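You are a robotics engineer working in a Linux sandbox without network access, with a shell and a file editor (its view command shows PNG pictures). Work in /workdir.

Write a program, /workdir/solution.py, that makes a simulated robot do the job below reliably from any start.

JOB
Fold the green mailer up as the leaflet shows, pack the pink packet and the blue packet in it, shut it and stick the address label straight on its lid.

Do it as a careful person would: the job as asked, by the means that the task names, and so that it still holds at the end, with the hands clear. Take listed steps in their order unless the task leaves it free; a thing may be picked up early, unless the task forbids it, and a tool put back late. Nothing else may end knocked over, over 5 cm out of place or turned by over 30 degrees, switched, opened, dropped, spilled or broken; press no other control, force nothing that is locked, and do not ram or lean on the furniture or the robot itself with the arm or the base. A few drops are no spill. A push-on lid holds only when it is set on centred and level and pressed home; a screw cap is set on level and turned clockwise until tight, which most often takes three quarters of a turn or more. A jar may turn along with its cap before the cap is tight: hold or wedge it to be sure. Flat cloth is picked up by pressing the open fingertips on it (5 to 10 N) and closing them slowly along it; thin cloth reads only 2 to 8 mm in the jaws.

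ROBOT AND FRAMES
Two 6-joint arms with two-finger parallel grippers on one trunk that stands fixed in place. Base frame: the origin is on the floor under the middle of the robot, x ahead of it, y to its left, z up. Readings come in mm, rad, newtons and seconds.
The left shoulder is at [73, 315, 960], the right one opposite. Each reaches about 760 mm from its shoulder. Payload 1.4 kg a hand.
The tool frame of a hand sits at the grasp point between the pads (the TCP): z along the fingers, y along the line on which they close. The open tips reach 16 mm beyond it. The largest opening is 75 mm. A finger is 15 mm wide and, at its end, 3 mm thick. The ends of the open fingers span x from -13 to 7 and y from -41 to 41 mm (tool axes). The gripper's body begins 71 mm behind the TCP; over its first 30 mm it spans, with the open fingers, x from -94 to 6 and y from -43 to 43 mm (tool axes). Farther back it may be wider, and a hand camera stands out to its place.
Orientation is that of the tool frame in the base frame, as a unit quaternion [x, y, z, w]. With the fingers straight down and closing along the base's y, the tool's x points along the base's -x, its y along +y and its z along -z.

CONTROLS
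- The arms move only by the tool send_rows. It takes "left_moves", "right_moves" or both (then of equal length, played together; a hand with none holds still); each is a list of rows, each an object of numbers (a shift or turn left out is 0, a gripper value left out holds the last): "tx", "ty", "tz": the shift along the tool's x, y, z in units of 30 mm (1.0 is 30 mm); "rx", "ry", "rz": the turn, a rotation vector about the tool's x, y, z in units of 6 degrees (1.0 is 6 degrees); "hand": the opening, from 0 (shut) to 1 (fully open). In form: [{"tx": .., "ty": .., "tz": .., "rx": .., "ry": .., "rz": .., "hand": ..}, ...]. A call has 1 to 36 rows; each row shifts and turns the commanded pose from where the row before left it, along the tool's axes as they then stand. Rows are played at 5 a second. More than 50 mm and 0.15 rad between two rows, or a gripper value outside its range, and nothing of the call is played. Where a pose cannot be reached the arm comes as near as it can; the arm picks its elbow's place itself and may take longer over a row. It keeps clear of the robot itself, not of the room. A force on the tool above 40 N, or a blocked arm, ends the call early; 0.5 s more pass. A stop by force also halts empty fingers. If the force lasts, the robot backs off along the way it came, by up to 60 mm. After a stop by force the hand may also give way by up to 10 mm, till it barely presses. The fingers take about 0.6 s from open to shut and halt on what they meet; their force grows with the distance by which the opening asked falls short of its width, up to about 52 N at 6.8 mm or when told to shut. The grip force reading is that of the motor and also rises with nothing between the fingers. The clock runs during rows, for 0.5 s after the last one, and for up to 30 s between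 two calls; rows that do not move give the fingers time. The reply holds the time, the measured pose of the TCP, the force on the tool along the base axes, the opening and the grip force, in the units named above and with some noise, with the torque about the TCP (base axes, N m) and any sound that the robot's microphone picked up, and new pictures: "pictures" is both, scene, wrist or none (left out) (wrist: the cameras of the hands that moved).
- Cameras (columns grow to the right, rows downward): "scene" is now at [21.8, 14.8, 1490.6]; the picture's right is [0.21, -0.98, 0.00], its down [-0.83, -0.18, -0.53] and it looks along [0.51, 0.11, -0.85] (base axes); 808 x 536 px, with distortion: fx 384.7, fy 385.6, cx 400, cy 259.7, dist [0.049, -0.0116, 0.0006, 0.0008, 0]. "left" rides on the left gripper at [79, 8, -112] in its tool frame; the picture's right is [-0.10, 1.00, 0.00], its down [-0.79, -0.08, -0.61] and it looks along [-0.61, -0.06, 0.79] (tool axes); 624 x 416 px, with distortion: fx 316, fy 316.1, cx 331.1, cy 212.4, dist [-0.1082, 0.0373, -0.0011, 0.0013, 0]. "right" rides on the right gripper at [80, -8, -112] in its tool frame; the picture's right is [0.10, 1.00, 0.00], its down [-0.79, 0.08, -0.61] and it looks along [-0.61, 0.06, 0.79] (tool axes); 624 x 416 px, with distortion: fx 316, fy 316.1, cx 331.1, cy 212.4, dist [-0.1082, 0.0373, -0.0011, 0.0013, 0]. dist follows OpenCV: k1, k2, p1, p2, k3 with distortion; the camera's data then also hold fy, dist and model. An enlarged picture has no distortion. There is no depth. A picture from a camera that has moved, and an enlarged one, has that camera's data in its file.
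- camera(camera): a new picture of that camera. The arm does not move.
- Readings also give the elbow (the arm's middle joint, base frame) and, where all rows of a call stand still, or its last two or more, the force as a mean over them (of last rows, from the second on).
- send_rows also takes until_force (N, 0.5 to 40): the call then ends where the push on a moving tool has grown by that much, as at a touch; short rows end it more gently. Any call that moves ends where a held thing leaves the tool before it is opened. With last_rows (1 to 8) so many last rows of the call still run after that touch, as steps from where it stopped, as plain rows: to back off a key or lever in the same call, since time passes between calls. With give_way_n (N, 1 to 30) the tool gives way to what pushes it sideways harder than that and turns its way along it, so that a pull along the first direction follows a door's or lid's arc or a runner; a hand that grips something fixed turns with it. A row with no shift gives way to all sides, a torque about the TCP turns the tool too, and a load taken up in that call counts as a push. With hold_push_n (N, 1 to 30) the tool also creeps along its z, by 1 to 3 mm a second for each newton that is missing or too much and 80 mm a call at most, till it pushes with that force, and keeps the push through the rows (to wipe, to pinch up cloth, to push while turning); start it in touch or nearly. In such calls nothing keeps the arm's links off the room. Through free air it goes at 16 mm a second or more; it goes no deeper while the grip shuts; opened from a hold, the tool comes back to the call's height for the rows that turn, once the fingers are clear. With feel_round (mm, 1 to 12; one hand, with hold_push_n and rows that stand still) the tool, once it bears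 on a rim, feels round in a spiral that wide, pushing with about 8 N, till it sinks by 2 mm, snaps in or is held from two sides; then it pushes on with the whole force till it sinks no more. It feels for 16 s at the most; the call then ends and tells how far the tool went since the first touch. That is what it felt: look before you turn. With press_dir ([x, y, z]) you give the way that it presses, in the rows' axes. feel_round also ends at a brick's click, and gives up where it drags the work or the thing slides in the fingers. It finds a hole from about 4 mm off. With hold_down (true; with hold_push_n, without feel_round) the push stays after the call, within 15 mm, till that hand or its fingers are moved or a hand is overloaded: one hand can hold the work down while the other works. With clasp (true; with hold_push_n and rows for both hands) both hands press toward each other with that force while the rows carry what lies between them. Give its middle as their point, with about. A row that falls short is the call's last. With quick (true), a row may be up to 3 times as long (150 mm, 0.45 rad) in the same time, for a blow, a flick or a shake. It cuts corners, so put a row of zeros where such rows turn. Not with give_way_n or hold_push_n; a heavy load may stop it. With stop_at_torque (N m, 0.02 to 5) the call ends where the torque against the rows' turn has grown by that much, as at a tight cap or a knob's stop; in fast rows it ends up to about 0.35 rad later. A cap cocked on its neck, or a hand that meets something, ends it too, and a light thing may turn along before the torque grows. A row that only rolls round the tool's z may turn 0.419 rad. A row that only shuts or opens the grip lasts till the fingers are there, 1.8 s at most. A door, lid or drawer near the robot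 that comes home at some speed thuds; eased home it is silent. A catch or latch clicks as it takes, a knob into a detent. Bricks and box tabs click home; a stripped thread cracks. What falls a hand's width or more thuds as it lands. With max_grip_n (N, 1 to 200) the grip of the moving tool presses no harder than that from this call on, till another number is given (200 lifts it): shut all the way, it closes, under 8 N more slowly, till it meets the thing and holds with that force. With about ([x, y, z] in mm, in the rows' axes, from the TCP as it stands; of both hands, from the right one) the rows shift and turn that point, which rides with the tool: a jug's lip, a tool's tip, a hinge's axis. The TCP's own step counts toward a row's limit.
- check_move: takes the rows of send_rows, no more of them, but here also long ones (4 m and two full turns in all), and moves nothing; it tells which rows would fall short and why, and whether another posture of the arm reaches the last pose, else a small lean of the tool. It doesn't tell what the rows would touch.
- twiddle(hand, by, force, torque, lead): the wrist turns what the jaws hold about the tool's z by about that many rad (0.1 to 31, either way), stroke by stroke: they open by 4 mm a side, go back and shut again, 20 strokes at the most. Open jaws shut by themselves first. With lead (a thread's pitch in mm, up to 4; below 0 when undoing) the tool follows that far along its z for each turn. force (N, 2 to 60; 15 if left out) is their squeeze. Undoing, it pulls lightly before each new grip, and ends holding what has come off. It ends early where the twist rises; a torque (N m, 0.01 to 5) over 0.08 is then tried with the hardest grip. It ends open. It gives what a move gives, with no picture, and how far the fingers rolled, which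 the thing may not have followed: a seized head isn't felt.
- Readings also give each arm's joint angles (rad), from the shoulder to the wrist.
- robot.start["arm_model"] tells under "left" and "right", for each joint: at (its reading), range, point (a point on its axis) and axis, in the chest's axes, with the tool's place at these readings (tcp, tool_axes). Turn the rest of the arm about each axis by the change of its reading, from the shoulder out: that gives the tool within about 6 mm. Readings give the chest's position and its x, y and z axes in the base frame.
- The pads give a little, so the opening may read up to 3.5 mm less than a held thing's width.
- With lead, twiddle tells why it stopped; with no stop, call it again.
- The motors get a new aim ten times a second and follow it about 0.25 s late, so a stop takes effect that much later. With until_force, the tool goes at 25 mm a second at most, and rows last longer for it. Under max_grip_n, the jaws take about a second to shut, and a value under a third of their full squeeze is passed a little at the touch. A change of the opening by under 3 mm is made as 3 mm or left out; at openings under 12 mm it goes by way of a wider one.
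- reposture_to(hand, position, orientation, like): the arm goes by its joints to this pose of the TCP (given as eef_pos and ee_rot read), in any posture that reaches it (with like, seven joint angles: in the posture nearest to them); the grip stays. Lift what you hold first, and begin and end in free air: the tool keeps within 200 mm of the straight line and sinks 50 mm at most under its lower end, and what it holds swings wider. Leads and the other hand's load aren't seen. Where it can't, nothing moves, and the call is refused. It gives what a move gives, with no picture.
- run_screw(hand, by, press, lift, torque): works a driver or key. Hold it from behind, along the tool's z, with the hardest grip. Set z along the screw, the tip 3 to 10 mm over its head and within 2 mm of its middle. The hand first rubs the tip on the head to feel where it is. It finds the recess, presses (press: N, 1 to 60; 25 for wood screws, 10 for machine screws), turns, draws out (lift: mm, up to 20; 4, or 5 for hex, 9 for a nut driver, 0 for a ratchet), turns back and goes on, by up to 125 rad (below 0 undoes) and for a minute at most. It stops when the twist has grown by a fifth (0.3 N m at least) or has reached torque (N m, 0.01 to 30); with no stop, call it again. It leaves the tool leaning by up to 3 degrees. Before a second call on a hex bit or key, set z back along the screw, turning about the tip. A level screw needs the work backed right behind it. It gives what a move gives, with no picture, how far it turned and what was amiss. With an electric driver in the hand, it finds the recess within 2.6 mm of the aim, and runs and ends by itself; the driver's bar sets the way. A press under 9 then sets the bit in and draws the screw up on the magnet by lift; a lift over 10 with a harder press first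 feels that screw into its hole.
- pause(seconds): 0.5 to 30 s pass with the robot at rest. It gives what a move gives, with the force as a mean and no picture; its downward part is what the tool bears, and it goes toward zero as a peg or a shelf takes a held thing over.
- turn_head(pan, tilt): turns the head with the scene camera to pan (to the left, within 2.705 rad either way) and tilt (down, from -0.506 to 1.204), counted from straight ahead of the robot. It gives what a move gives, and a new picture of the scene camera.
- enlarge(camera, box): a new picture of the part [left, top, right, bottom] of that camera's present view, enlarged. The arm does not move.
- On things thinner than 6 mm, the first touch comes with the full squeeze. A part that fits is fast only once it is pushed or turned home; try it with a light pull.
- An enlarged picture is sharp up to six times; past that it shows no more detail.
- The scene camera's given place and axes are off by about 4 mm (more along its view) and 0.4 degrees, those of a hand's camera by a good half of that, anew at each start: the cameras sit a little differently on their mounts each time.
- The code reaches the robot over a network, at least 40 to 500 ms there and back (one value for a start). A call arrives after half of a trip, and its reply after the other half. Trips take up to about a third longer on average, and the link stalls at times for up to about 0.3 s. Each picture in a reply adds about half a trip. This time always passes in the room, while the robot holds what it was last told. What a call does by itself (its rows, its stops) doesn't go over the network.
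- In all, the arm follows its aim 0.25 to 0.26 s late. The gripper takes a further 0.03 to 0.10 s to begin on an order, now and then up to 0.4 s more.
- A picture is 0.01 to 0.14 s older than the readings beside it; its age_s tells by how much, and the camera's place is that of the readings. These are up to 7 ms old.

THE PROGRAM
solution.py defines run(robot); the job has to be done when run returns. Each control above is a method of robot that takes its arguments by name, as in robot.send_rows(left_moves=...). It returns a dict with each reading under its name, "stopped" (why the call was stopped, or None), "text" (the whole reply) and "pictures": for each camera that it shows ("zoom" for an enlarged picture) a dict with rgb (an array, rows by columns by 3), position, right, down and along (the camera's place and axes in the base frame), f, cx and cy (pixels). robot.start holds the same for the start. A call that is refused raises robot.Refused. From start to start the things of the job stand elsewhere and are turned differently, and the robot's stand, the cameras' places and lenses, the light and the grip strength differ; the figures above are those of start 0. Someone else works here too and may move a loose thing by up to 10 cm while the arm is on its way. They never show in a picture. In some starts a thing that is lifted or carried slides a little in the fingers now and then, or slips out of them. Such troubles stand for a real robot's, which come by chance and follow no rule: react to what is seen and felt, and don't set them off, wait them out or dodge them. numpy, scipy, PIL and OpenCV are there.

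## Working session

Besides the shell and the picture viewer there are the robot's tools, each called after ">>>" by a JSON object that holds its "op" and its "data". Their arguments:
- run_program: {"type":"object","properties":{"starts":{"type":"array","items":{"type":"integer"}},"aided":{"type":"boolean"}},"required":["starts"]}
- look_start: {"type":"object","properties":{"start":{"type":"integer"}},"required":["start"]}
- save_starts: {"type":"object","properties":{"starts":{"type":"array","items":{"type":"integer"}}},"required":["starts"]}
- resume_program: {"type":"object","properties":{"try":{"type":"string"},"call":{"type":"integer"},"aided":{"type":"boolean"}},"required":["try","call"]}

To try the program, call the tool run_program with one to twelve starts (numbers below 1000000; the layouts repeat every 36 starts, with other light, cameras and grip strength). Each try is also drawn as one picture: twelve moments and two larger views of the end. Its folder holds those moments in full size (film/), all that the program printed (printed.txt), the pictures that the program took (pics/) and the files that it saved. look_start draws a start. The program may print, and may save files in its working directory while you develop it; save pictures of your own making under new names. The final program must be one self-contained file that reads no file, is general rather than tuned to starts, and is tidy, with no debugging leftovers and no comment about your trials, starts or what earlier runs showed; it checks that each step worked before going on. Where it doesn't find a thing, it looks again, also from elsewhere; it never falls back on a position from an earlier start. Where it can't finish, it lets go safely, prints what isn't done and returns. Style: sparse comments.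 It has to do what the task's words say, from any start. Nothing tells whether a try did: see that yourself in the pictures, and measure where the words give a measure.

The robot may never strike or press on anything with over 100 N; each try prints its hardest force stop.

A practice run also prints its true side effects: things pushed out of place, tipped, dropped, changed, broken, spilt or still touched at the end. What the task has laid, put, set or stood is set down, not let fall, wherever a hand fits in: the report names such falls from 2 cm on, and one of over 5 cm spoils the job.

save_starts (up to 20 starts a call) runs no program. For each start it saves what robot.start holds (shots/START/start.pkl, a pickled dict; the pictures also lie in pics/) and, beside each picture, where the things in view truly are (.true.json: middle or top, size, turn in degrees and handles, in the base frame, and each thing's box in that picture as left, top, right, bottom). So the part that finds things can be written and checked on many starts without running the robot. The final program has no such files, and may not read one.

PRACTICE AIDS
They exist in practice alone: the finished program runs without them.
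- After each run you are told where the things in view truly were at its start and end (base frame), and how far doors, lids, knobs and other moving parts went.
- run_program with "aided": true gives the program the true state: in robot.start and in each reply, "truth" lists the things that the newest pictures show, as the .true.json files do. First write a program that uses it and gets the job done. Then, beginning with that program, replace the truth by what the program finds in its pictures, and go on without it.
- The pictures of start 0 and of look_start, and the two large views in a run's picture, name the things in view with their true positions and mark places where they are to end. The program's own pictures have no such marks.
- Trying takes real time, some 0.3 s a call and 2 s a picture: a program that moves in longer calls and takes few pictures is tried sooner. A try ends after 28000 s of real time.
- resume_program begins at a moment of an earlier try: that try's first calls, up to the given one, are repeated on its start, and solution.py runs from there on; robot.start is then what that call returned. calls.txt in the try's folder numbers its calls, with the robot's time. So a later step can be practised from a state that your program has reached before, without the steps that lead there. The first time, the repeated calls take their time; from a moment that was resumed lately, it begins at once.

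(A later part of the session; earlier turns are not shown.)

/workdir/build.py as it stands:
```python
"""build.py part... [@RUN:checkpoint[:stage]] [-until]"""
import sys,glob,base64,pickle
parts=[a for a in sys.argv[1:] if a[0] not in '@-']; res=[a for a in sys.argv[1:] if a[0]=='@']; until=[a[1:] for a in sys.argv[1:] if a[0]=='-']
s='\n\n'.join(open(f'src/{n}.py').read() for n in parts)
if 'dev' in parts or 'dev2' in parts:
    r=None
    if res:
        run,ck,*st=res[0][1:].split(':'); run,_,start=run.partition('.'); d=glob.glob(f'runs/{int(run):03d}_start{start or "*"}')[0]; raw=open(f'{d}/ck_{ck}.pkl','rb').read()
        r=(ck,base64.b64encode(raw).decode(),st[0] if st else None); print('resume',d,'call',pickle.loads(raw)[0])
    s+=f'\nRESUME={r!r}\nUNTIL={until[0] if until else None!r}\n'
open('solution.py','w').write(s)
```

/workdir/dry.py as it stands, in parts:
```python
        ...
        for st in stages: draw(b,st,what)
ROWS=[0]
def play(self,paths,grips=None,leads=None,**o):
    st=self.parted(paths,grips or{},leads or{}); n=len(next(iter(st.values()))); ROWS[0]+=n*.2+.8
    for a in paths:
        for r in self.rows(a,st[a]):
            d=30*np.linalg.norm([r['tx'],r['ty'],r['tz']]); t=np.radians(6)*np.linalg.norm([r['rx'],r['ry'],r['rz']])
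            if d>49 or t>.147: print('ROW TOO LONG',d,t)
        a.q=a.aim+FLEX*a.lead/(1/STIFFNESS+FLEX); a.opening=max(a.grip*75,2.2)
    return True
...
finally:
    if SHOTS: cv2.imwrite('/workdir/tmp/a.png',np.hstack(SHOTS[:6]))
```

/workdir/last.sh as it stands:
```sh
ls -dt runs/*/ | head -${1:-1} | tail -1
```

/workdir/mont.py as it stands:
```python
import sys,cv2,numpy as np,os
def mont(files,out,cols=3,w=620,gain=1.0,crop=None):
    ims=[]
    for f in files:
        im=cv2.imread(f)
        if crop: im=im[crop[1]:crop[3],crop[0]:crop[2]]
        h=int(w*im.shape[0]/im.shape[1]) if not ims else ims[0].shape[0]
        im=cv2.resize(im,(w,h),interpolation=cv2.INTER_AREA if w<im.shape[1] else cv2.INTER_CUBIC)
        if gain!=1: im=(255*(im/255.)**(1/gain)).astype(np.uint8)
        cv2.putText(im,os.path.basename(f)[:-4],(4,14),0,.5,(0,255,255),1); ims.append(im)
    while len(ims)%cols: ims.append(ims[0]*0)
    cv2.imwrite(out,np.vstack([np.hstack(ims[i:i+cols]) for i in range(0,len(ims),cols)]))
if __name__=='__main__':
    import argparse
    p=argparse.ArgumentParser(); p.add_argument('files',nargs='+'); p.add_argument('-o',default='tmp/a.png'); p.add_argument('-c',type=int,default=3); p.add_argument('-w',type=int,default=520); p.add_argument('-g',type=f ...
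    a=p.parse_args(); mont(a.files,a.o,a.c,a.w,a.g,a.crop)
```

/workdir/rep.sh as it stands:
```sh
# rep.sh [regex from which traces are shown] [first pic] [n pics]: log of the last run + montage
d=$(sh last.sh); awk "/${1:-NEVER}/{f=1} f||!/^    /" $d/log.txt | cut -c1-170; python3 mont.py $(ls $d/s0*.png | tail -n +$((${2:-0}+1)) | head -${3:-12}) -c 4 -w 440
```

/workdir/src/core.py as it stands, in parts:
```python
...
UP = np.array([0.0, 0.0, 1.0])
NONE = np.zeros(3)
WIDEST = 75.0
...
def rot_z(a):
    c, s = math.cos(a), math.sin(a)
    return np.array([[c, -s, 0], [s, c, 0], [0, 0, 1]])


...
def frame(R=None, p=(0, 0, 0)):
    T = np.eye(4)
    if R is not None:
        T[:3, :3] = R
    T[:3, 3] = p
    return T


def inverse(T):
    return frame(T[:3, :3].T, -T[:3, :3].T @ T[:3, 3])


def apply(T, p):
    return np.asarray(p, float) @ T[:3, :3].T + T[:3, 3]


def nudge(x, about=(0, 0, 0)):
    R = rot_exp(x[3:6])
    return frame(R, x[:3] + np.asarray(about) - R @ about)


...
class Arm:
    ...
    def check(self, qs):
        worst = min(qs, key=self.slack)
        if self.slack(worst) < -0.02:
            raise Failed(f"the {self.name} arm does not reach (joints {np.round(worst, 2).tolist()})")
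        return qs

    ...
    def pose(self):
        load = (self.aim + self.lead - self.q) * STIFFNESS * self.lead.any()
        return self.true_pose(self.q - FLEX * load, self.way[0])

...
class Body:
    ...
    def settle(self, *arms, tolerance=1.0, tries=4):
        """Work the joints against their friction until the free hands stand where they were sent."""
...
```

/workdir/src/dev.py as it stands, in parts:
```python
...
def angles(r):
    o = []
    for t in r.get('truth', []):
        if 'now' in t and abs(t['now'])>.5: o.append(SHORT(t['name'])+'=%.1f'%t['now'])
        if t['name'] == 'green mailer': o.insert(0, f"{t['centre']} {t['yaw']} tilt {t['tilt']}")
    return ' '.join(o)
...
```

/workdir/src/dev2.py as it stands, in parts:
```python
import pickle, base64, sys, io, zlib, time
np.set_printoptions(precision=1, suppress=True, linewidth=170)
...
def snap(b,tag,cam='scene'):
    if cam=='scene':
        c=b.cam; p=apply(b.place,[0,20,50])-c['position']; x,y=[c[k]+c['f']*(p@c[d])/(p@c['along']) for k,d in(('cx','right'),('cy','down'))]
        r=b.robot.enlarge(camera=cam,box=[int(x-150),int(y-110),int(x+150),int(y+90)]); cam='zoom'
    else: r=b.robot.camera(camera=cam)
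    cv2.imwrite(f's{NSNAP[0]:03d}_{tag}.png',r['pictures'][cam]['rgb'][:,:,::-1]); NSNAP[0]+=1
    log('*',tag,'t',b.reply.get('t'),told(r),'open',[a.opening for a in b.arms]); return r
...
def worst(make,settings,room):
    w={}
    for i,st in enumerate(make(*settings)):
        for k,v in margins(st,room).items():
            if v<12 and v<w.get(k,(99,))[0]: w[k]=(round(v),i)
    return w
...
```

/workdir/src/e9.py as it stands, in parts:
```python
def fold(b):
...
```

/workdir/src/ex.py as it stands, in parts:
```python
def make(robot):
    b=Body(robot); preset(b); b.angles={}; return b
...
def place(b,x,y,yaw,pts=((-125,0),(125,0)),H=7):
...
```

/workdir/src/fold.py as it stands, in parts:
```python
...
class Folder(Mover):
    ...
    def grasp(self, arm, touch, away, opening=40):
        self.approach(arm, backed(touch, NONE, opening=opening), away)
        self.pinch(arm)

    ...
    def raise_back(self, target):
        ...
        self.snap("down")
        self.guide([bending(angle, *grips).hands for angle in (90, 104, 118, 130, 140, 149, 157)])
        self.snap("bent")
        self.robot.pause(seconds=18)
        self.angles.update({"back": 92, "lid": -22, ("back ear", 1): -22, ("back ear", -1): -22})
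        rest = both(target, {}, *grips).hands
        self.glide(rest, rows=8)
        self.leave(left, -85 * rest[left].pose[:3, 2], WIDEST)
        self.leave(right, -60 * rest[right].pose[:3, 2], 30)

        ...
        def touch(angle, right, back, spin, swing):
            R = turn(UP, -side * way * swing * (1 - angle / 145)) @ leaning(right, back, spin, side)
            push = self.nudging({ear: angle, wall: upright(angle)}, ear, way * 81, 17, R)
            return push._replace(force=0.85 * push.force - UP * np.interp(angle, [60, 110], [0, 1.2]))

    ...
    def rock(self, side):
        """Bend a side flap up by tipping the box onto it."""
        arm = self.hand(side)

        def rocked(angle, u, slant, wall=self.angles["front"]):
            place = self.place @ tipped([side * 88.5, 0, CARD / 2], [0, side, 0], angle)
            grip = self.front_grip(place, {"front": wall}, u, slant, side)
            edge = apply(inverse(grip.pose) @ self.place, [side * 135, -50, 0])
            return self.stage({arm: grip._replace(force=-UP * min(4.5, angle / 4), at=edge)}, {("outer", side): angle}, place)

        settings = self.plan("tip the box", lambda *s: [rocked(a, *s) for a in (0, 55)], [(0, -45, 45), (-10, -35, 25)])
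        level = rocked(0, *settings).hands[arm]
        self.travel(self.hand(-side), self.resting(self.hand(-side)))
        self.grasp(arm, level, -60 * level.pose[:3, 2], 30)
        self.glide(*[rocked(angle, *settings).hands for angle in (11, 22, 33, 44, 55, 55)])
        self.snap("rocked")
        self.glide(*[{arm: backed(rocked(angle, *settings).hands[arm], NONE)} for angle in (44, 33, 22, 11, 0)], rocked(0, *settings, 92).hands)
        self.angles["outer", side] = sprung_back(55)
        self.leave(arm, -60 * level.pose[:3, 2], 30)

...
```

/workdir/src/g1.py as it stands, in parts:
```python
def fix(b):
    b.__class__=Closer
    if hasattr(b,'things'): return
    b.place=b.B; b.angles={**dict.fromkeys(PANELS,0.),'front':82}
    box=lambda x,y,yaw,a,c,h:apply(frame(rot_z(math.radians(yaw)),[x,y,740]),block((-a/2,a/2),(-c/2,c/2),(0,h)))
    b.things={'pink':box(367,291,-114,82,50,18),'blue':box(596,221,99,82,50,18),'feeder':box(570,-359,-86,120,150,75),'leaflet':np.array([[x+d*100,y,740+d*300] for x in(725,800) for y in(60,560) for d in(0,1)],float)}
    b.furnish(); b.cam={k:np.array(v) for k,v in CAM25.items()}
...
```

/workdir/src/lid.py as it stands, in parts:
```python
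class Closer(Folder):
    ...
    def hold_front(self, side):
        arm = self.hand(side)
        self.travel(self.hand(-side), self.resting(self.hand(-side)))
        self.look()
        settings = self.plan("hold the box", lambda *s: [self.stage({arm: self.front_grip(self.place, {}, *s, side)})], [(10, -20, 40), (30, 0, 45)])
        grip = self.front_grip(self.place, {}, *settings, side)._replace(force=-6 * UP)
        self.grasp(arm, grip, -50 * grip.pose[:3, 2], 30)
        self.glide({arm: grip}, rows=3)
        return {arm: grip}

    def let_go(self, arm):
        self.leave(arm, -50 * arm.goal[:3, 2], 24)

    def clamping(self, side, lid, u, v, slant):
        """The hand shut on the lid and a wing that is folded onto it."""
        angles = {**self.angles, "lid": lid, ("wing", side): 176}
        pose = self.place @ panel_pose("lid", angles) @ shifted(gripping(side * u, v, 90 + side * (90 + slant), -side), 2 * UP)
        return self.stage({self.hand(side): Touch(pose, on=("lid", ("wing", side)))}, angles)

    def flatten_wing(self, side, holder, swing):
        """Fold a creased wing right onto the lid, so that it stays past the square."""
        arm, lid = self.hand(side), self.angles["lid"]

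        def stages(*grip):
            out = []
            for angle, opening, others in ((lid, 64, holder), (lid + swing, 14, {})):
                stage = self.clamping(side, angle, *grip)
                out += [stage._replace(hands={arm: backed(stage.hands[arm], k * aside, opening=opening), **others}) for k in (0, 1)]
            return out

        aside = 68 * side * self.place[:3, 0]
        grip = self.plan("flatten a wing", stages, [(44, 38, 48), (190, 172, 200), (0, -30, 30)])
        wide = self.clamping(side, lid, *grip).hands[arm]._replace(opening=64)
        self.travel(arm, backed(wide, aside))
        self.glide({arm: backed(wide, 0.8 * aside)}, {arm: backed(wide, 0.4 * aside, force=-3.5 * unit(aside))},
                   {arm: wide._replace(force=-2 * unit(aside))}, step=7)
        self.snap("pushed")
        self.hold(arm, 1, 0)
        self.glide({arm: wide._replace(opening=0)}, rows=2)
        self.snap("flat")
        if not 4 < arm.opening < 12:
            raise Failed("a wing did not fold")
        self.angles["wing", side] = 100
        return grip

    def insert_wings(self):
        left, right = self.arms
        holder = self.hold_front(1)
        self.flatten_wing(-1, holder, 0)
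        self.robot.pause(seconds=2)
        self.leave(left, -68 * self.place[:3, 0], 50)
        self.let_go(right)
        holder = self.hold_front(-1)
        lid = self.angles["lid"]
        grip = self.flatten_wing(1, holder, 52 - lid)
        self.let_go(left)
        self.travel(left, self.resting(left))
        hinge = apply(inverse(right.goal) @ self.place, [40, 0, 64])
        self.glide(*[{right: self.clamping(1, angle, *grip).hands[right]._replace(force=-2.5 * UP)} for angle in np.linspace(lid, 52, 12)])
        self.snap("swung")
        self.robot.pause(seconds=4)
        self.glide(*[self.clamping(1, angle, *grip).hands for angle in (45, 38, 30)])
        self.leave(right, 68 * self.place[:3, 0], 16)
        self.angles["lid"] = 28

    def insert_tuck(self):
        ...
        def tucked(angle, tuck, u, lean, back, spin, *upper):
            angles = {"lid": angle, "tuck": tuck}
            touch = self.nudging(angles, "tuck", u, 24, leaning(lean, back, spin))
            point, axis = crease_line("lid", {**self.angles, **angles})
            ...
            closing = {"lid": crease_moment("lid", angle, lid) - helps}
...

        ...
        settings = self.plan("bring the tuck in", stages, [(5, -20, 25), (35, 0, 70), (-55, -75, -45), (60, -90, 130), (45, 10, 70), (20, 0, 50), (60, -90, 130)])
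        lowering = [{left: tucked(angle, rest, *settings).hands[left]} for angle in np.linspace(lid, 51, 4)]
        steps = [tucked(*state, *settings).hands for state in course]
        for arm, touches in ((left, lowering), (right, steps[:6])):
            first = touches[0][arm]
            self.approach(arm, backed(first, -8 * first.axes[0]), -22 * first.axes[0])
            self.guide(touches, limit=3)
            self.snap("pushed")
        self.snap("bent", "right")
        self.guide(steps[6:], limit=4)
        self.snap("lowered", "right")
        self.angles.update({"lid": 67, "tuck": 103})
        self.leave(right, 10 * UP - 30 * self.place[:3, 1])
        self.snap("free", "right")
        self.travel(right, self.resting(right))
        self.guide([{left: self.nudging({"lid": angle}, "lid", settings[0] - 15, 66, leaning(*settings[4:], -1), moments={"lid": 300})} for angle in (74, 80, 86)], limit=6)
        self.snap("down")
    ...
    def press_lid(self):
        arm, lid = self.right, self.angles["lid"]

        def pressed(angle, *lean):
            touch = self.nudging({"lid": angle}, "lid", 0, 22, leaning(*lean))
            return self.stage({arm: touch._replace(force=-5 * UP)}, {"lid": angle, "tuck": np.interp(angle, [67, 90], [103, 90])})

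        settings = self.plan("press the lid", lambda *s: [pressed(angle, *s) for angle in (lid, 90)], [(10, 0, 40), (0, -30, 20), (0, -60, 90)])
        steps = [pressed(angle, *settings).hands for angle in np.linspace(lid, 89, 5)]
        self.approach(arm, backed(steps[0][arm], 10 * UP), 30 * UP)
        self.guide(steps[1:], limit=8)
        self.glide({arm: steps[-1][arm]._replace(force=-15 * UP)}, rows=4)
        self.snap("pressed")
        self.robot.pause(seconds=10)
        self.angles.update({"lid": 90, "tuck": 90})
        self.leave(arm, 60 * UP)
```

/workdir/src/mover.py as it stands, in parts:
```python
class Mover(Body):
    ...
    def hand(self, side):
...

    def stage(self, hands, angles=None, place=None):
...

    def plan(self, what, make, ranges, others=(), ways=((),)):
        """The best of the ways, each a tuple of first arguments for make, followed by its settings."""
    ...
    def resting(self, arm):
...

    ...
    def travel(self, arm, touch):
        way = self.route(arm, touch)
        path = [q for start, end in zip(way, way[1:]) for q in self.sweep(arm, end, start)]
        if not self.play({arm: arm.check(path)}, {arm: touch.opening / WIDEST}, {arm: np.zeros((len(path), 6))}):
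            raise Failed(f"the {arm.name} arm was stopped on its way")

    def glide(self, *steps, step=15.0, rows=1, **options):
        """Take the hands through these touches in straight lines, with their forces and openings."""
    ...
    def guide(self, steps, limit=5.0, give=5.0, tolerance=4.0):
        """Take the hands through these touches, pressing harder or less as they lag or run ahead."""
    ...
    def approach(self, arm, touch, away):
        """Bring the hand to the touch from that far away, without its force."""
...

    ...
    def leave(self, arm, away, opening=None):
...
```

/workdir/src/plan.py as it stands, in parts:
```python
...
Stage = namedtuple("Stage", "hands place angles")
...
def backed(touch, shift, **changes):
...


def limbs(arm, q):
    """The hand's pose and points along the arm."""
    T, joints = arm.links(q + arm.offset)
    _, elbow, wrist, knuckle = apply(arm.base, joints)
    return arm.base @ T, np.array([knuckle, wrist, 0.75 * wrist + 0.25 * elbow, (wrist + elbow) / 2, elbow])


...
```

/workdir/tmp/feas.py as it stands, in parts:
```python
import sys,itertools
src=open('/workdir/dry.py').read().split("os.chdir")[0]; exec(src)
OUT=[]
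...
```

View /workdir/tmp/a.png

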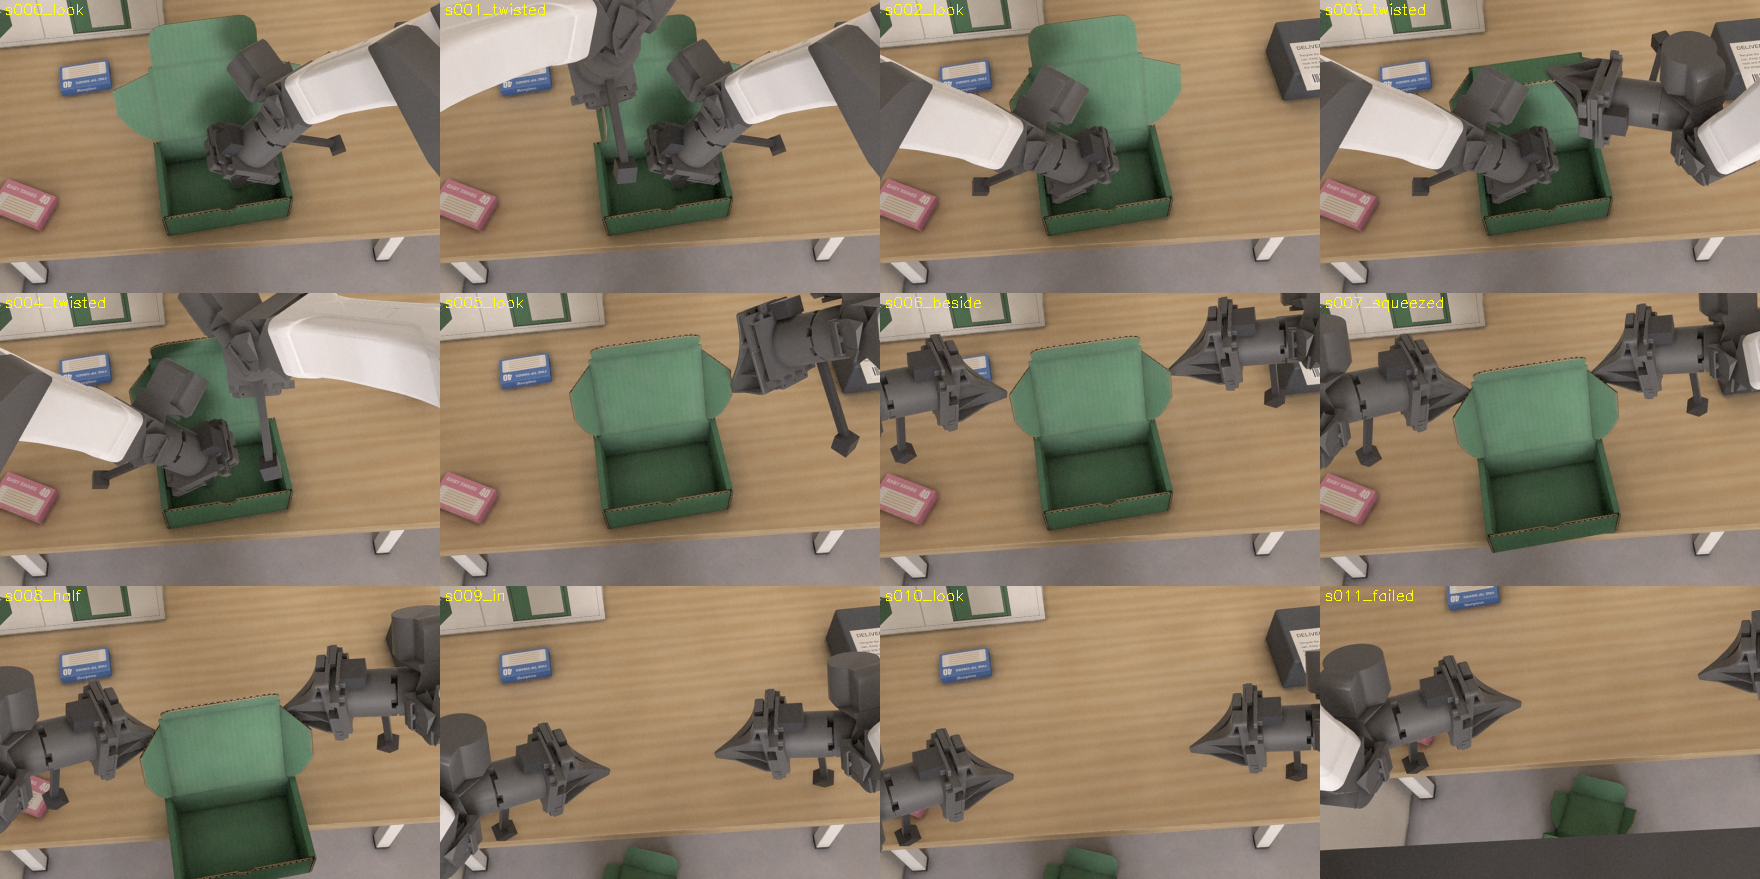

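```bash
cd /workdir && python3 - <<'EOF'
s=open('/workdir/dry.py').read()
s=s.replace("a.opening=max(a.grip*75,2.2)","a.opening=Any()")
s=s.replace("ROWS=[0]\n","ROWS=[0]\nclass Any(float):\n    __lt__=__gt__=lambda a,b:True\n")
open('/workdir/dry.py','w').write(s)
s=open('/workdir/src/plan.py').read()
s=s.replace('''def limbs(''','''def carried(touch, move):
    return touch._replace(pose=move @ touch.pose, force=move[:3, :3] @ touch.force, axes=touch.axes @ move[:3, :3].T)


def limbs(''')
open('/workdir/src/plan.py','w').write(s)
s=open('/workdir/src/lid.py').read()
s=s.replace('''    def let_go(self''','''    def present(self, what, make, ranges, holder, ways=((),)):
        """Plan a step along with the place of the box, and bring the box there with the hand that holds it."""
        (arm, grip), = holder.items()

        def slid(x, y, yaw):
            return nudge(np.array([x, y, 0, 0, 0, math.radians(yaw)]), self.place[:3, 3])

        def stages(*settings):
            move = slid(*settings[-3:])
            return [Stage({a: carried(t, move) for a, t in s.hands.items()}, move @ s.place, s.angles) for s in make(*settings[:-3])]

        *settings, x, y, yaw = self.plan(what, stages, ranges + [(0, -50, 50), (0, -70, 70), (0, -45, 45)], ways=ways)
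        self.travel(self.hand(arm.side), self.resting(self.hand(arm.side)))
        self.glide({arm: backed(grip, NONE)}, *[{arm: carried(backed(grip, NONE), slid(k * x, k * y, k * yaw))} for k in (0.3, 0.6, 1)])
        self.settle(arm)
        holder[arm], self.place = carried(grip, slid(x, y, yaw)), slid(x, y, yaw) @ self.place
        self.glide(holder, rows=3)
        self.look()
        return settings

    def let_go(self''')
s=s.replace('''grip = self.plan("flatten a wing", stages, [(44, 38, 48), (190, 172, 200), (0, -30, 30)])''','''grip = self.present("flatten a wing", stages, [(44, 38, 48), (190, 176, 200), (0, -30, 30)], holder)''')
s=s.replace("        hinge = apply(inverse(right.goal) @ self.place, [40, 0, 64])\n","")
open('/workdir/src/lid.py','w').write(s)
EOF
python3 build.py core blank shape plan mover fold lid dev2 cal25 g1 @56:wings && python3 dry.py bring 2>&1 | grep -v '^  [ F]*[~F]'
```

```text
resume runs/056_start25 call 396
plan hold the box [10. 30.] {}
plan flatten a wing [ 45.5 187.6   3.6  14.2 -19.7  11.4] {'left joints': (10, 1), 'left fingers': (10, 2)}
plan hold the box [10. 30.] {}
plan flatten a wing [ 47.9 177.   15.2  49.7  42.  -19.8] {'right joints': (2, 1), 'right fingers': (1, 2)}
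   joints right [0.07, 1.11, 0.97, 1.08, 0.19, -1.19]
== tuck 74 s
plan bring the tuck in [  5.6  38.1 -54.3  56.8  53.5   9.  100.5] {}
== shut 120 s
plan press the lid [10.  0. -0.] {}
== end 134 s
```

```bash
cd /workdir && sed -i 's/np.hstack(SHOTS\[:6\])/np.hstack(SHOTS[-5:])/' dry.py && sed -i 's/if v<12 and v</if v<float(os.environ.get("SHOW",12)) and v</; s/^import pickle, base64/import os, pickle, base64/' src/dev2.py && python3 build.py core blank shape plan mover fold lid dev2 cal25 g1 @56:wings && SHOW=22 python3 dry.py flatten 2>&1 | grep flatten
```

```text
resume runs/056_start25 call 396
plan flatten a wing [ 45.5 187.6   3.6  14.2 -19.7  11.4] {'card table': (22, 3), 'left joints': (10, 1), 'left fingers': (10, 2), 'left room': (12, 1)}
plan flatten a wing [ 47.9 177.   15.2  49.7  42.  -19.8] {'card table': (22, 3), 'right joints': (2, 1), 'right fingers': (1, 2)}
```

View /workdir/tmp/a.png

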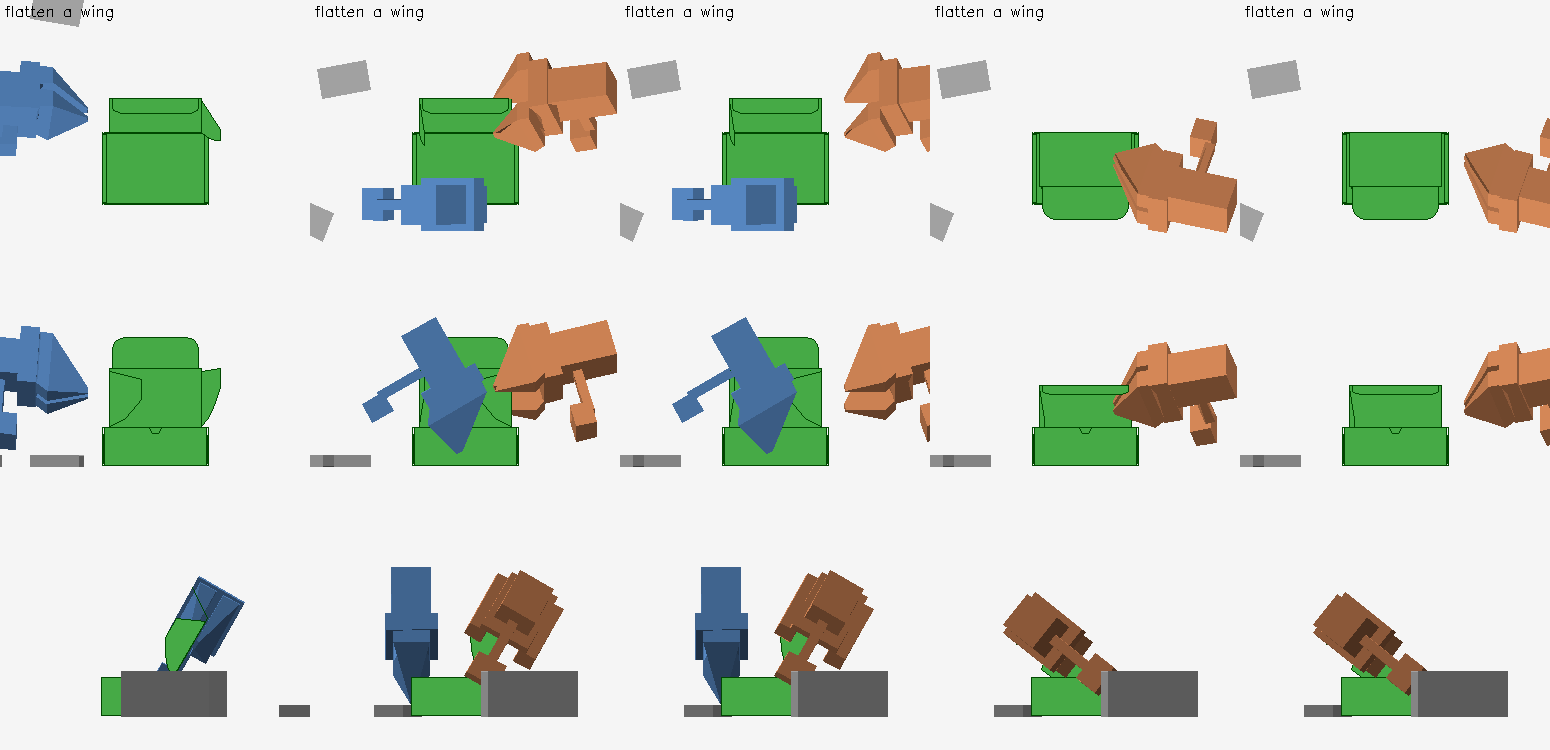

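```bash
cd /workdir && python3 - <<'EOF'
s=open('/workdir/src/lid.py').read()
s=s.replace('''            for angle, opening, others in ((lid, 64, holder), (lid + swing, 14, {})):''','''            for angle, opening, others in ((lid, 64, holder), (lid + 0.7 * swing, 16, {})):''')
s=s.replace("            out = []\n","            out = [self.clamping(side, lid + swing, *grip)]\n")
s=s.replace("holder, 52 - lid)","holder, 45 - lid)").replace("np.linspace(lid, 52, 12)","np.linspace(lid, 45, 12)").replace("(45, 38, 30)","(38, 30, 22)").replace('self.angles["lid"] = 28','self.angles["lid"] = 22')
a=s.index("        def stages(*settings):\n            first = tucked(lid"); c=s.index('        self.snap("bent", "right")')
s=s[:a]+'''        def stages(*settings):
            first, joined, *later = (tucked(*course[i], *settings) for i in (0, 3, 8, 12))
            coming = [stage._replace(hands={arm: backed(stage.hands[arm], -30 * stage.hands[arm].axes[0])}) for arm, stage in ((right, first), (left, joined))]
            return [*coming, joined, *later]

        course = [*np.linspace((lid, rest), (42, 68), 4), (46, 76), (50, 85), (51, 95), (51, 105), *((angle, 114) for angle in (51, 56, 60, 64, 68))]
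        settings = self.plan("bring the tuck in", stages, [(5, -20, 25), (35, 0, 70), (-52, -70, -45), (60, -90, 130), (45, 10, 70), (20, 0, 50), (60, -90, 130)])
        steps = [tucked(*state, *settings).hands for state in course]
        for arm, touches in ((right, [{right: hands[right]} for hands in steps[:4]]), (left, steps[3:9])):
            first = touches[0][arm]
            self.approach(arm, backed(first, -8 * first.axes[0]), -22 * first.axes[0])
            self.guide(touches, limit=3)
            self.snap("pushed")
'''+s[c:]
open('/workdir/src/lid.py','w').write(s)
EOF
python3 build.py core blank shape plan mover fold lid dev2 cal25 g1 @56:wings && python3 dry.py bring 2>&1 | grep -v '^  [ F]*[~F]'
```

```text
resume runs/056_start25 call 396
plan hold the box [10. 30.] {}
plan flatten a wing [ 47.8 184.3   4.9  42.    2.5  17.9] {'left fingers': (8, 0), 'left room': (10, 4)}
plan hold the box [10. 30.] {}
plan flatten a wing [ 48.  176.    8.7  50.   70.  -38.2] {'right joints': (7, 0), 'right fingers': (9, 0)}
== tuck 76 s
plan bring the tuck in [ 20.3  33.9 -60.4  54.5  45.1   0.3  94.6] {'left joints': (6, 1), 'left card': (10, 2), 'right room': (-2, 4), 'commands': (7, 3)}
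== shut 124 s
plan press the lid [12.3 -1.4 -1.4] {}
Traceback (most recent call last):
sol.Failed: the right arm does not reach (joints [0.67, 1.22, 0.23, 1.43, 1.41, 0.9])
```

View /workdir/tmp/a.png

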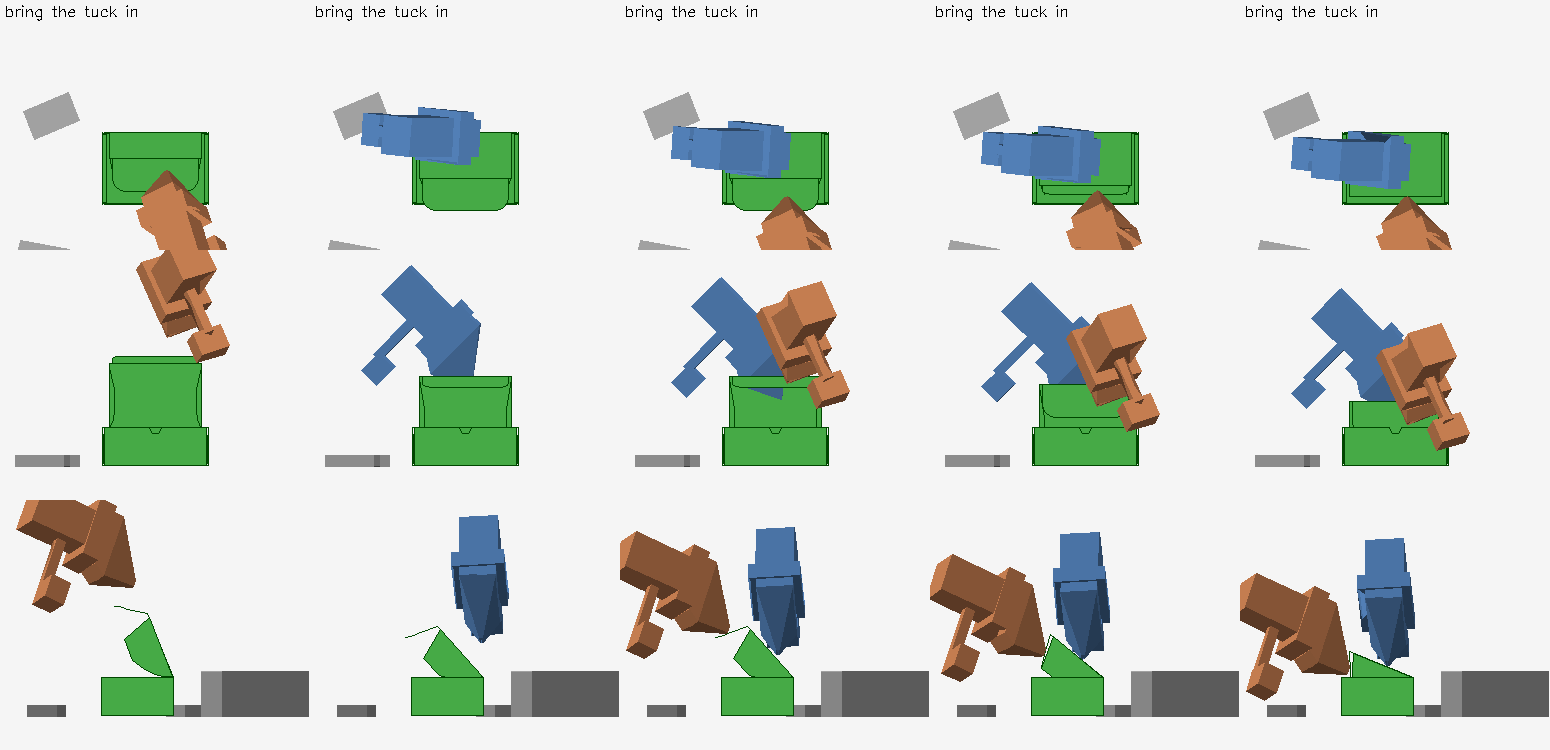

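```bash
cd /workdir && python3 - <<'EOF'
s=open('/workdir/src/lid.py').read()
s=s.replace('''            return nudge(np.array([x, y, 0, 0, 0, math.radians(yaw)]), self.place[:3, 3])
''','''            return nudge(np.array([x, y, 0, 0, 0, math.radians(yaw)]), self.home[:3, 3]) @ inverse(self.place)
''')
s=s.replace('''        *settings, x, y, yaw = self.plan(what, stages, ranges + [(0, -50, 50), (0, -70, 70), (0, -45, 45)], ways=ways)
''','''        *settings, x, y, yaw = self.plan(what, stages, ranges + [(0, -10, 40), (0, -60, 60), (-15 * arm.side, -45, 45)], ways=ways)
        goal = carried(grip, slid(x, y, yaw))
''')
s=s.replace('''        self.glide({arm: backed(grip, NONE)}, *[{arm: carried(backed(grip, NONE), slid(k * x, k * y, k * yaw))} for k in (0.3, 0.6, 1)])
''','''        self.glide({arm: backed(grip, NONE)}, {arm: backed(goal, NONE)})
''').replace("= carried(grip, slid(x, y, yaw)), slid","= goal, slid")
s=s.replace('''lambda *s: [pressed(angle, *s) for angle in (lid, 90)]''','''lambda *s: [pressed(angle, *s) for angle in (lid - 25, 90)]''')
open('/workdir/src/lid.py','w').write(s)
s=open('/workdir/src/g1.py').read()
s=s.replace("    if hasattr(b,'things')","    b.home=frame(rot_z(math.radians(-90)),[380,0,740])\n    if hasattr(b,'things')")
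open('/workdir/src/g1.py','w').write(s)
EOF
python3 build.py core blank shape plan mover fold lid dev2 cal25 g1 @56:wings && python3 dry.py bring 2>&1 | grep -v '^  [ F]*[~F]'
```

```text
resume runs/056_start25 call 396
plan hold the box [10. 30.] {}
plan flatten a wing [ 38.4 199.9  29.6  38.4 -40.3 -19.2] {'card table': (-718, 4), 'left joints': (-268, 4), 'left table': (-650, 0), 'left fingers': (-23, 0), 'right joints': (-287, 2), 'right table': (-674, 2), 'right room': (-30, 2)}
   joints left [-3.07, 2.8, 0.25, 1.16, 2.08, -2.77]
   joints right [1.54, 2.74, 0.23, -0.11, 1.02, -1.26]
Traceback (most recent call last):
sol.Failed: there is no room to flatten a wing
```

```bash
cd /workdir && sed -i 's/self.home\[:3, 3\]) @ inverse(self.place)/self.home[:3, 3]) @ self.home @ inverse(self.place)/' src/lid.py && python3 build.py core blank shape plan mover fold lid dev2 cal25 g1 @56:wings && python3 dry.py bring 2>&1 | grep -v '^  [ F]*[~F]'
```

```text
resume runs/056_start25 call 396
plan hold the box [10. 30.] {}
plan flatten a wing [ 48.  182.2   6.    0.5   0.5  25.3] {'left fingers': (8, 0), 'left joints': (11, 4), 'left room': (12, 4)}
plan hold the box [10. 30.] {}
plan flatten a wing [ 48.  176.   10.5  40.   58.9  -8.4] {'right joints': (2, 0), 'right fingers': (5, 0)}
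   joints right [0.49, 0.72, 2.46, -1.5, 0.74, -0.97]
== tuck 75 s
plan bring the tuck in [ 11.3  26.7 -51.4  41.2  43.3   8.   86.1] {'right room': (11, 2), 'right fingers': (11, 4)}
== shut 122 s
plan press the lid [10.  0. -0.] {}
== end 136 s
```

>>> {"op": "resume_program", "data": {"try": "runs/056_start25", "call": 396, "aided": true}}

```text
start 25: the program ran to its end; ended at 715 s after 25 calls; force stops 0; side effects: order box front is still touched; order box does not stay where it was left; picture: runs/057_start25/film.png
truly, at the start (base frame, mm): green mailer middle [390.0, -9.0, 742.0], turned -90.0 degrees; pink packet middle [367.0, 291.0, 749.0], turned -114.0 degrees; green mailer inside top [394.0, -9.0, 743.0], turned -90.0 degrees; blue packet middle [596.0, 221.0, 749.0], turned 99.0 degrees; address label middle [543.0, -362.0, 815.0], turned -86.0 degrees; green mailer right front ear middle [301.0, -120.0, 742.0], turned to -0.0 degrees (shut 90.0, open 0.0); green mailer right outer wall middle [390.0, -129.0, 742.0], turned to 0.0 degrees (shut 90.0, open 0.0); green mailer right wall top middle [390.0, -163.0, 742.0], turned to -0.0 degrees (shut 90.0, open 0.0); green mailer right inner wall middle [390.0, -198.0, 742.0], turned to -0.0 degrees (shut 90.0, open 0.0); green mailer front wall middle [300.0, -9.0, 742.0], turned to -0.0 degrees (shut 90.0, open 0.0); green mailer left front ear middle [301.0, 102.0, 742.0], turned to 0.0 degrees (shut 90.0, open 0.0); green mailer right back ear middle [479.0, -120.0, 742.0], turned to -0.0 degrees (shut 90.0, open 0.0); green mailer left wall top middle [390.0, 146.0, 742.0], turned to -0.0 degrees (shut 90.0, open 0.0); green mailer left outer wall middle [390.0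, 111.0, 742.0], turned to 0.0 degrees (shut 90.0, open 0.0); green mailer left inner wall middle [390.0, 181.0, 742.0], turned to -0.0 degrees (shut 90.0, open 0.0); green mailer back wall middle [481.0, -8.0, 742.0], turned to -0.1 degrees (shut 90.0, open 0.0)
truly, at the end (base frame, mm): green mailer middle [364.0, -374.0, 925.0], turned -164.0 degrees; pink packet middle [367.0, 291.0, 749.0], turned -114.0 degrees; green mailer inside top [365.0, -378.0, 926.0], turned -164.0 degrees; blue packet middle [595.0, 222.0, 749.0], turned 98.0 degrees; address label middle [543.0, -362.0, 815.0], turned -86.0 degrees; green mailer front wall middle [354.0, -317.0, 958.0], turned to 90.1 degrees (shut 90.0, open 0.0); green mailer right front ear middle [281.0, -365.0, 971.0], turned to 89.5 degrees (shut 90.0, open 0.0); green mailer right wall top middle [295.0, -396.0, 1002.0], turned to 92.8 degrees (shut 90.0, open 0.0); green mailer right inner wall middle [293.0, -396.0, 971.0], turned to 86.5 degrees (shut 90.0, open 0.0); green mailer right outer wall middle [286.0, -398.0, 972.0], turned to 89.6 degrees (shut 90.0, open 0.0); green mailer back wall middle [386.0, -431.0, 954.0], turned to 90.0 degrees (shut 90.0, open 0.0); green mailer left front ear middle [442.0, -320.0, 941.0], turned to 89.5 degrees (shut 90.0, open 0.0); green mailer left wall top middle [456.0, -351.0, 972.0], turned to 89.6 degrees (shut 90.0, open 0.0); green mailer left inner wall middle [447.0, -352.0, 942.0], turned to 89.8 degrees (shut 90.0, open 0.0); green mailer left outer wall middle [454.0, -350.0, 940.0], turned to 89.6 degrees (shut 90.0, open 0.0); green mailer right lid wing middle [321.0, -469.0, 1058.0], turned to 56.6 degrees (shut 90.0, open 0.0)
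truly, parts that move: green mailer right front ear turns from 90 (shut) to 0 (open) degrees: -0 at the start, -0 to 89.5 on the way, 89.5 at the end; green mailer right outer wall turns from 90 (shut) to 0 (open) degrees: 0 at the start, 0 to 89.6 on the way, 89.6 at the end; green mailer right wall top turns from 90 (shut) to 0 (open) degrees: -0 at the start, -0 to 92.9 on the way, 92.8 at the end; green mailer right inner wall turns from 90 (shut) to 0 (open) degrees: -0 at the start, -0 to 86.5 on the way, 86.5 at the end; green mailer front wall turns from 90 (shut) to 0 (open) degrees: -0 at the start, -0 to 91 on the way, 90.1 at the end; green mailer left front ear turns from 90 (shut) to 0 (open) degrees: 0 at the start, 0 to 89.5 on the way, 89.5 at the end; green mailer right back ear turns from 90 (shut) to 0 (open) degrees: -0 at the start, -0 to -0 on the way, -0 at the end; green mailer left wall top turns from 90 (shut) to 0 (open) degrees: -0 at the start, -0 to 89.7 on the way, 89.6 at the end
```

```bash
cd /workdir && sh rep.sh NEVER 2 20
```

```text
* look t 677.2 green [380, 0, 741] -83 tilt 0 Lt=90 Lw=57 Rfe=90 Ri=86 Ro=90 Rt=93 Rw=57 back=89 front=90 lid=-32 tuck=57 open [0.0, 24.1]
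plan hold the box [10. 30.] {}
plan flatten a wing [ 47.8 183.7   4.9  -1.  -29.3  18.7] {'left fingers': (9, 0), 'left joints': (11, 2), 'left room': (12, 4)}
* look t 690.3 green [377, -29, 742] -71 tilt 0 Lbe=90 Lfe=90 Li=90 Lo=90 Lt=90 Rfe=90 Ri=86 Ro=90 Rt=93 back=90 front=90 open [0.0, 2.2]
* pushed t 698.7 green [377, -33, 741] -72 tilt 0 Lbe=90 Lfe=90 Lt=90 Lw=130 Rfe=90 Ri=86 Ro=90 Rt=93 front=90 lid=-29 tuck=57 open [63.6, 2.2]
* flat t 701.2 green [376, -33, 742] -72 tilt 0 Lbe=90 Lfe=90 Lt=90 Lw=172 Rfe=90 Ri=86 Ro=90 Rt=93 front=91 lid=-32 tuck=57 open [5.9, 2.2]
* look t 714.0 green [364, -374, 925] -164 tilt 11 Lfe=90 Li=90 Lo=90 Lt=90 Rfe=90 Ri=86 Ro=90 Rt=93 Rw=57 back=90 front=90 lid=-33 open [50.4, 1.7]
plan hold the box [-16.2   0. ] {'left joints': (-159, 0), 'left room': (-11, 0), 'left fingers': (10, 0)}
   joints left [1.22, 1.46, 0.25, 1.45, 1.58, -1.61]
FAILED there is no room to hold the box
* failed t 714.0 green [364, -374, 925] -164 tilt 11 Lfe=90 Li=90 Lo=90 Lt=90 Rfe=90 Ri=86 Ro=90 Rt=93 Rw=57 back=90 front=90 open [50.4, 1.7]
== ck end call 421 t 714.0 real 232
```

View /workdir/tmp/a.png

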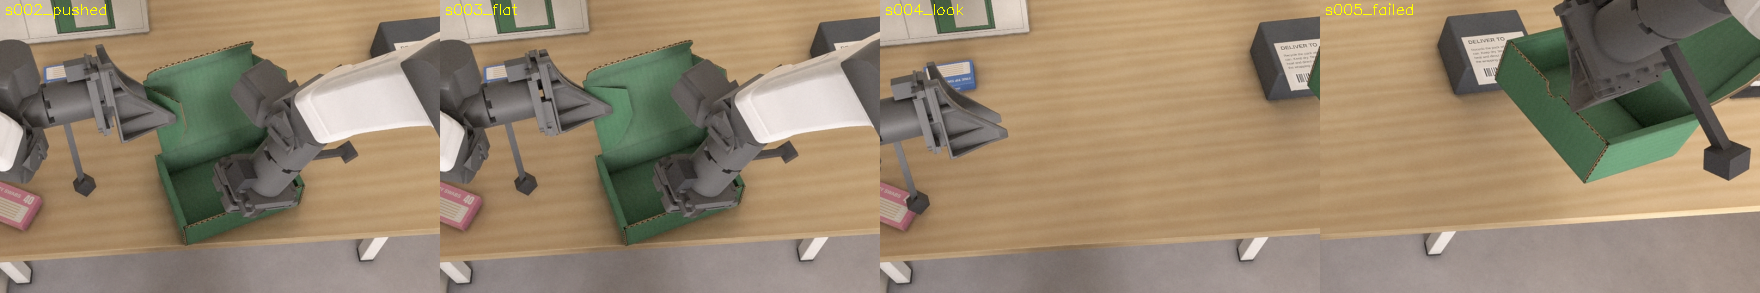

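```bash
cd /workdir && python3 - <<'EOF'
s=open('/workdir/src/mover.py').read()
s=s.replace('''        if not self.play({arm: arm.check(path)}, {arm: touch.opening / WIDEST}, {arm''','''        grips = np.where(np.arange(len(path)) < len(path) // 2, arm.grip, touch.opening / WIDEST)
        if not self.play({arm: arm.check(path)}, {arm: grips}, {arm''')
open('/workdir/src/mover.py','w').write(s)
s=open('/workdir/src/lid.py').read()
s=s.replace("self.leave(arm, -50 * arm.goal[:3, 2], 24)","self.leave(arm, 65 * UP, 24)").replace("self.grasp(arm, grip, -50 * grip.pose[:3, 2], 30)","self.grasp(arm, grip, 60 * UP, 30)")
open('/workdir/src/lid.py','w').write(s)
s=open('/workdir/src/fold.py').read()
s=s.replace("-60 * rest[right].pose[:3, 2], 30","65 * UP, 30").replace("self.leave(arm, -60 * level.pose[:3, 2], 30)","self.leave(arm, 65 * UP, 30)")
open('/workdir/src/fold.py','w').write(s)
EOF
python3 build.py core blank shape plan mover fold lid dev2 cal25 g1 @56:wings && python3 dry.py bring 2>&1 | grep -v '^  [ F]*[~F]' | tail -1
```

```text
resume runs/056_start25 call 396
== end 135 s
```

>>> {"op": "resume_program", "data": {"try": "runs/056_start25", "call": 396, "aided": true}}

```text
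start 25: the program ran to its end; ended at 764 s after 49 calls; force stops 0; side effects: order box lid is still touched; order box right dust is still touched; picture: runs/058_start25/film.png
truly, at the start (base frame, mm): green mailer middle [390.0, -9.0, 742.0], turned -90.0 degrees; pink packet middle [367.0, 291.0, 749.0], turned -114.0 degrees; green mailer inside top [394.0, -9.0, 743.0], turned -90.0 degrees; blue packet middle [596.0, 221.0, 749.0], turned 99.0 degrees; address label middle [543.0, -362.0, 815.0], turned -86.0 degrees; green mailer right front ear middle [301.0, -120.0, 742.0], turned to -0.0 degrees (shut 90.0, open 0.0); green mailer right outer wall middle [390.0, -129.0, 742.0], turned to 0.0 degrees (shut 90.0, open 0.0); green mailer right wall top middle [390.0, -163.0, 742.0], turned to -0.0 degrees (shut 90.0, open 0.0); green mailer right inner wall middle [390.0, -198.0, 742.0], turned to -0.0 degrees (shut 90.0, open 0.0); green mailer front wall middle [300.0, -9.0, 742.0], turned to -0.0 degrees (shut 90.0, open 0.0); green mailer left front ear middle [301.0, 102.0, 742.0], turned to 0.0 degrees (shut 90.0, open 0.0); green mailer right back ear middle [479.0, -120.0, 742.0], turned to -0.0 degrees (shut 90.0, open 0.0); green mailer left wall top middle [390.0, 146.0, 742.0], turned to -0.0 degrees (shut 90.0, open 0.0); green mailer left outer wall middle [390.0, 111.0, 742.0], turned to 0.0 degrees (shut 90.0, open 0.0); green mailer left inner wall middle [390.0, 181.0, 742.0], turned to -0.0 degrees (shut 90.0, open 0.0); green mailer back wall middle [481.0, -8.0, 742.0], turned to -0.1 degrees (shut 90.0, open 0.0)
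truly, at the end (base frame, mm): green mailer middle [440.0, 16.0, 742.0], turned -123.0 degrees; pink packet middle [367.0, 291.0, 749.0], turned -114.0 degrees; green mailer inside top [444.0, 14.0, 743.0], turned -123.0 degrees; blue packet middle [595.0, 222.0, 749.0], turned 98.0 degrees; address label middle [543.0, -362.0, 815.0], turned -86.0 degrees; green mailer right lid wing middle [432.0, -48.0, 856.0], turned to 141.9 degrees (shut 90.0, open 0.0); green mailer right wall top middle [394.0, -55.0, 804.0], turned to 92.8 degrees (shut 90.0, open 0.0); green mailer lid middle [476.0, -6.0, 860.0], turned to 15.4 degrees (shut 90.0, open 0.0); green mailer right inner wall middle [396.0, -52.0, 773.0], turned to 86.6 degrees (shut 90.0, open 0.0); green mailer right outer wall middle [392.0, -58.0, 773.0], turned to 89.6 degrees (shut 90.0, open 0.0); green mailer tuck flap middle [440.0, 17.0, 923.0], turned to 56.7 degrees (shut 90.0, open 0.0); green mailer back wall middle [489.0, -15.0, 773.0], turned to 90.9 degrees (shut 90.0, open 0.0); green mailer left lid wing middle [496.0, 67.0, 854.0], turned to 99.4 degrees (shut 90.0, open 0.0); green mailer front wall middle [391.0, 48.0, 773.0], turned to 90.6 degrees (shut 90.0, open 0.0); green mailer left wall top middle [486.0, 88.0, 805.0], turned to 89.5 degrees (shut 90.0, open 0.0); green mailer left inner wall middle [484.0, 85.0, 774.0], turned to 89.8 degrees (shut 90.0, open 0.0)
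truly, parts that move: green mailer right front ear turns from 90 (shut) to 0 (open) degrees: -0 at the start, -0 to 89.5 on the way, 89.5 at the end; green mailer right outer wall turns from 90 (shut) to 0 (open) degrees: 0 at the start, 0 to 89.6 on the way, 89.6 at the end; green mailer right wall top turns from 90 (shut) to 0 (open) degrees: -0 at the start, -0 to 92.9 on the way, 92.8 at the end; green mailer right inner wall turns from 90 (shut) to 0 (open) degrees: -0 at the start, -0 to 86.6 on the way, 86.6 at the end; green mailer front wall turns from 90 (shut) to 0 (open) degrees: -0 at the start, -0 to 91.2 on the way, 90.6 at the end; green mailer left front ear turns from 90 (shut) to 0 (open) degrees: 0 at the start, 0 to 89.5 on the way, 89.5 at the end; green mailer right back ear turns from 90 (shut) to 0 (open) degrees: -0 at the start, -0 to -0 on the way, -0 at the end; green mailer left wall top turns from 90 (shut) to 0 (open) degrees: -0 at the start, -0 to 89.6 on the way, 89.5 at the end
```

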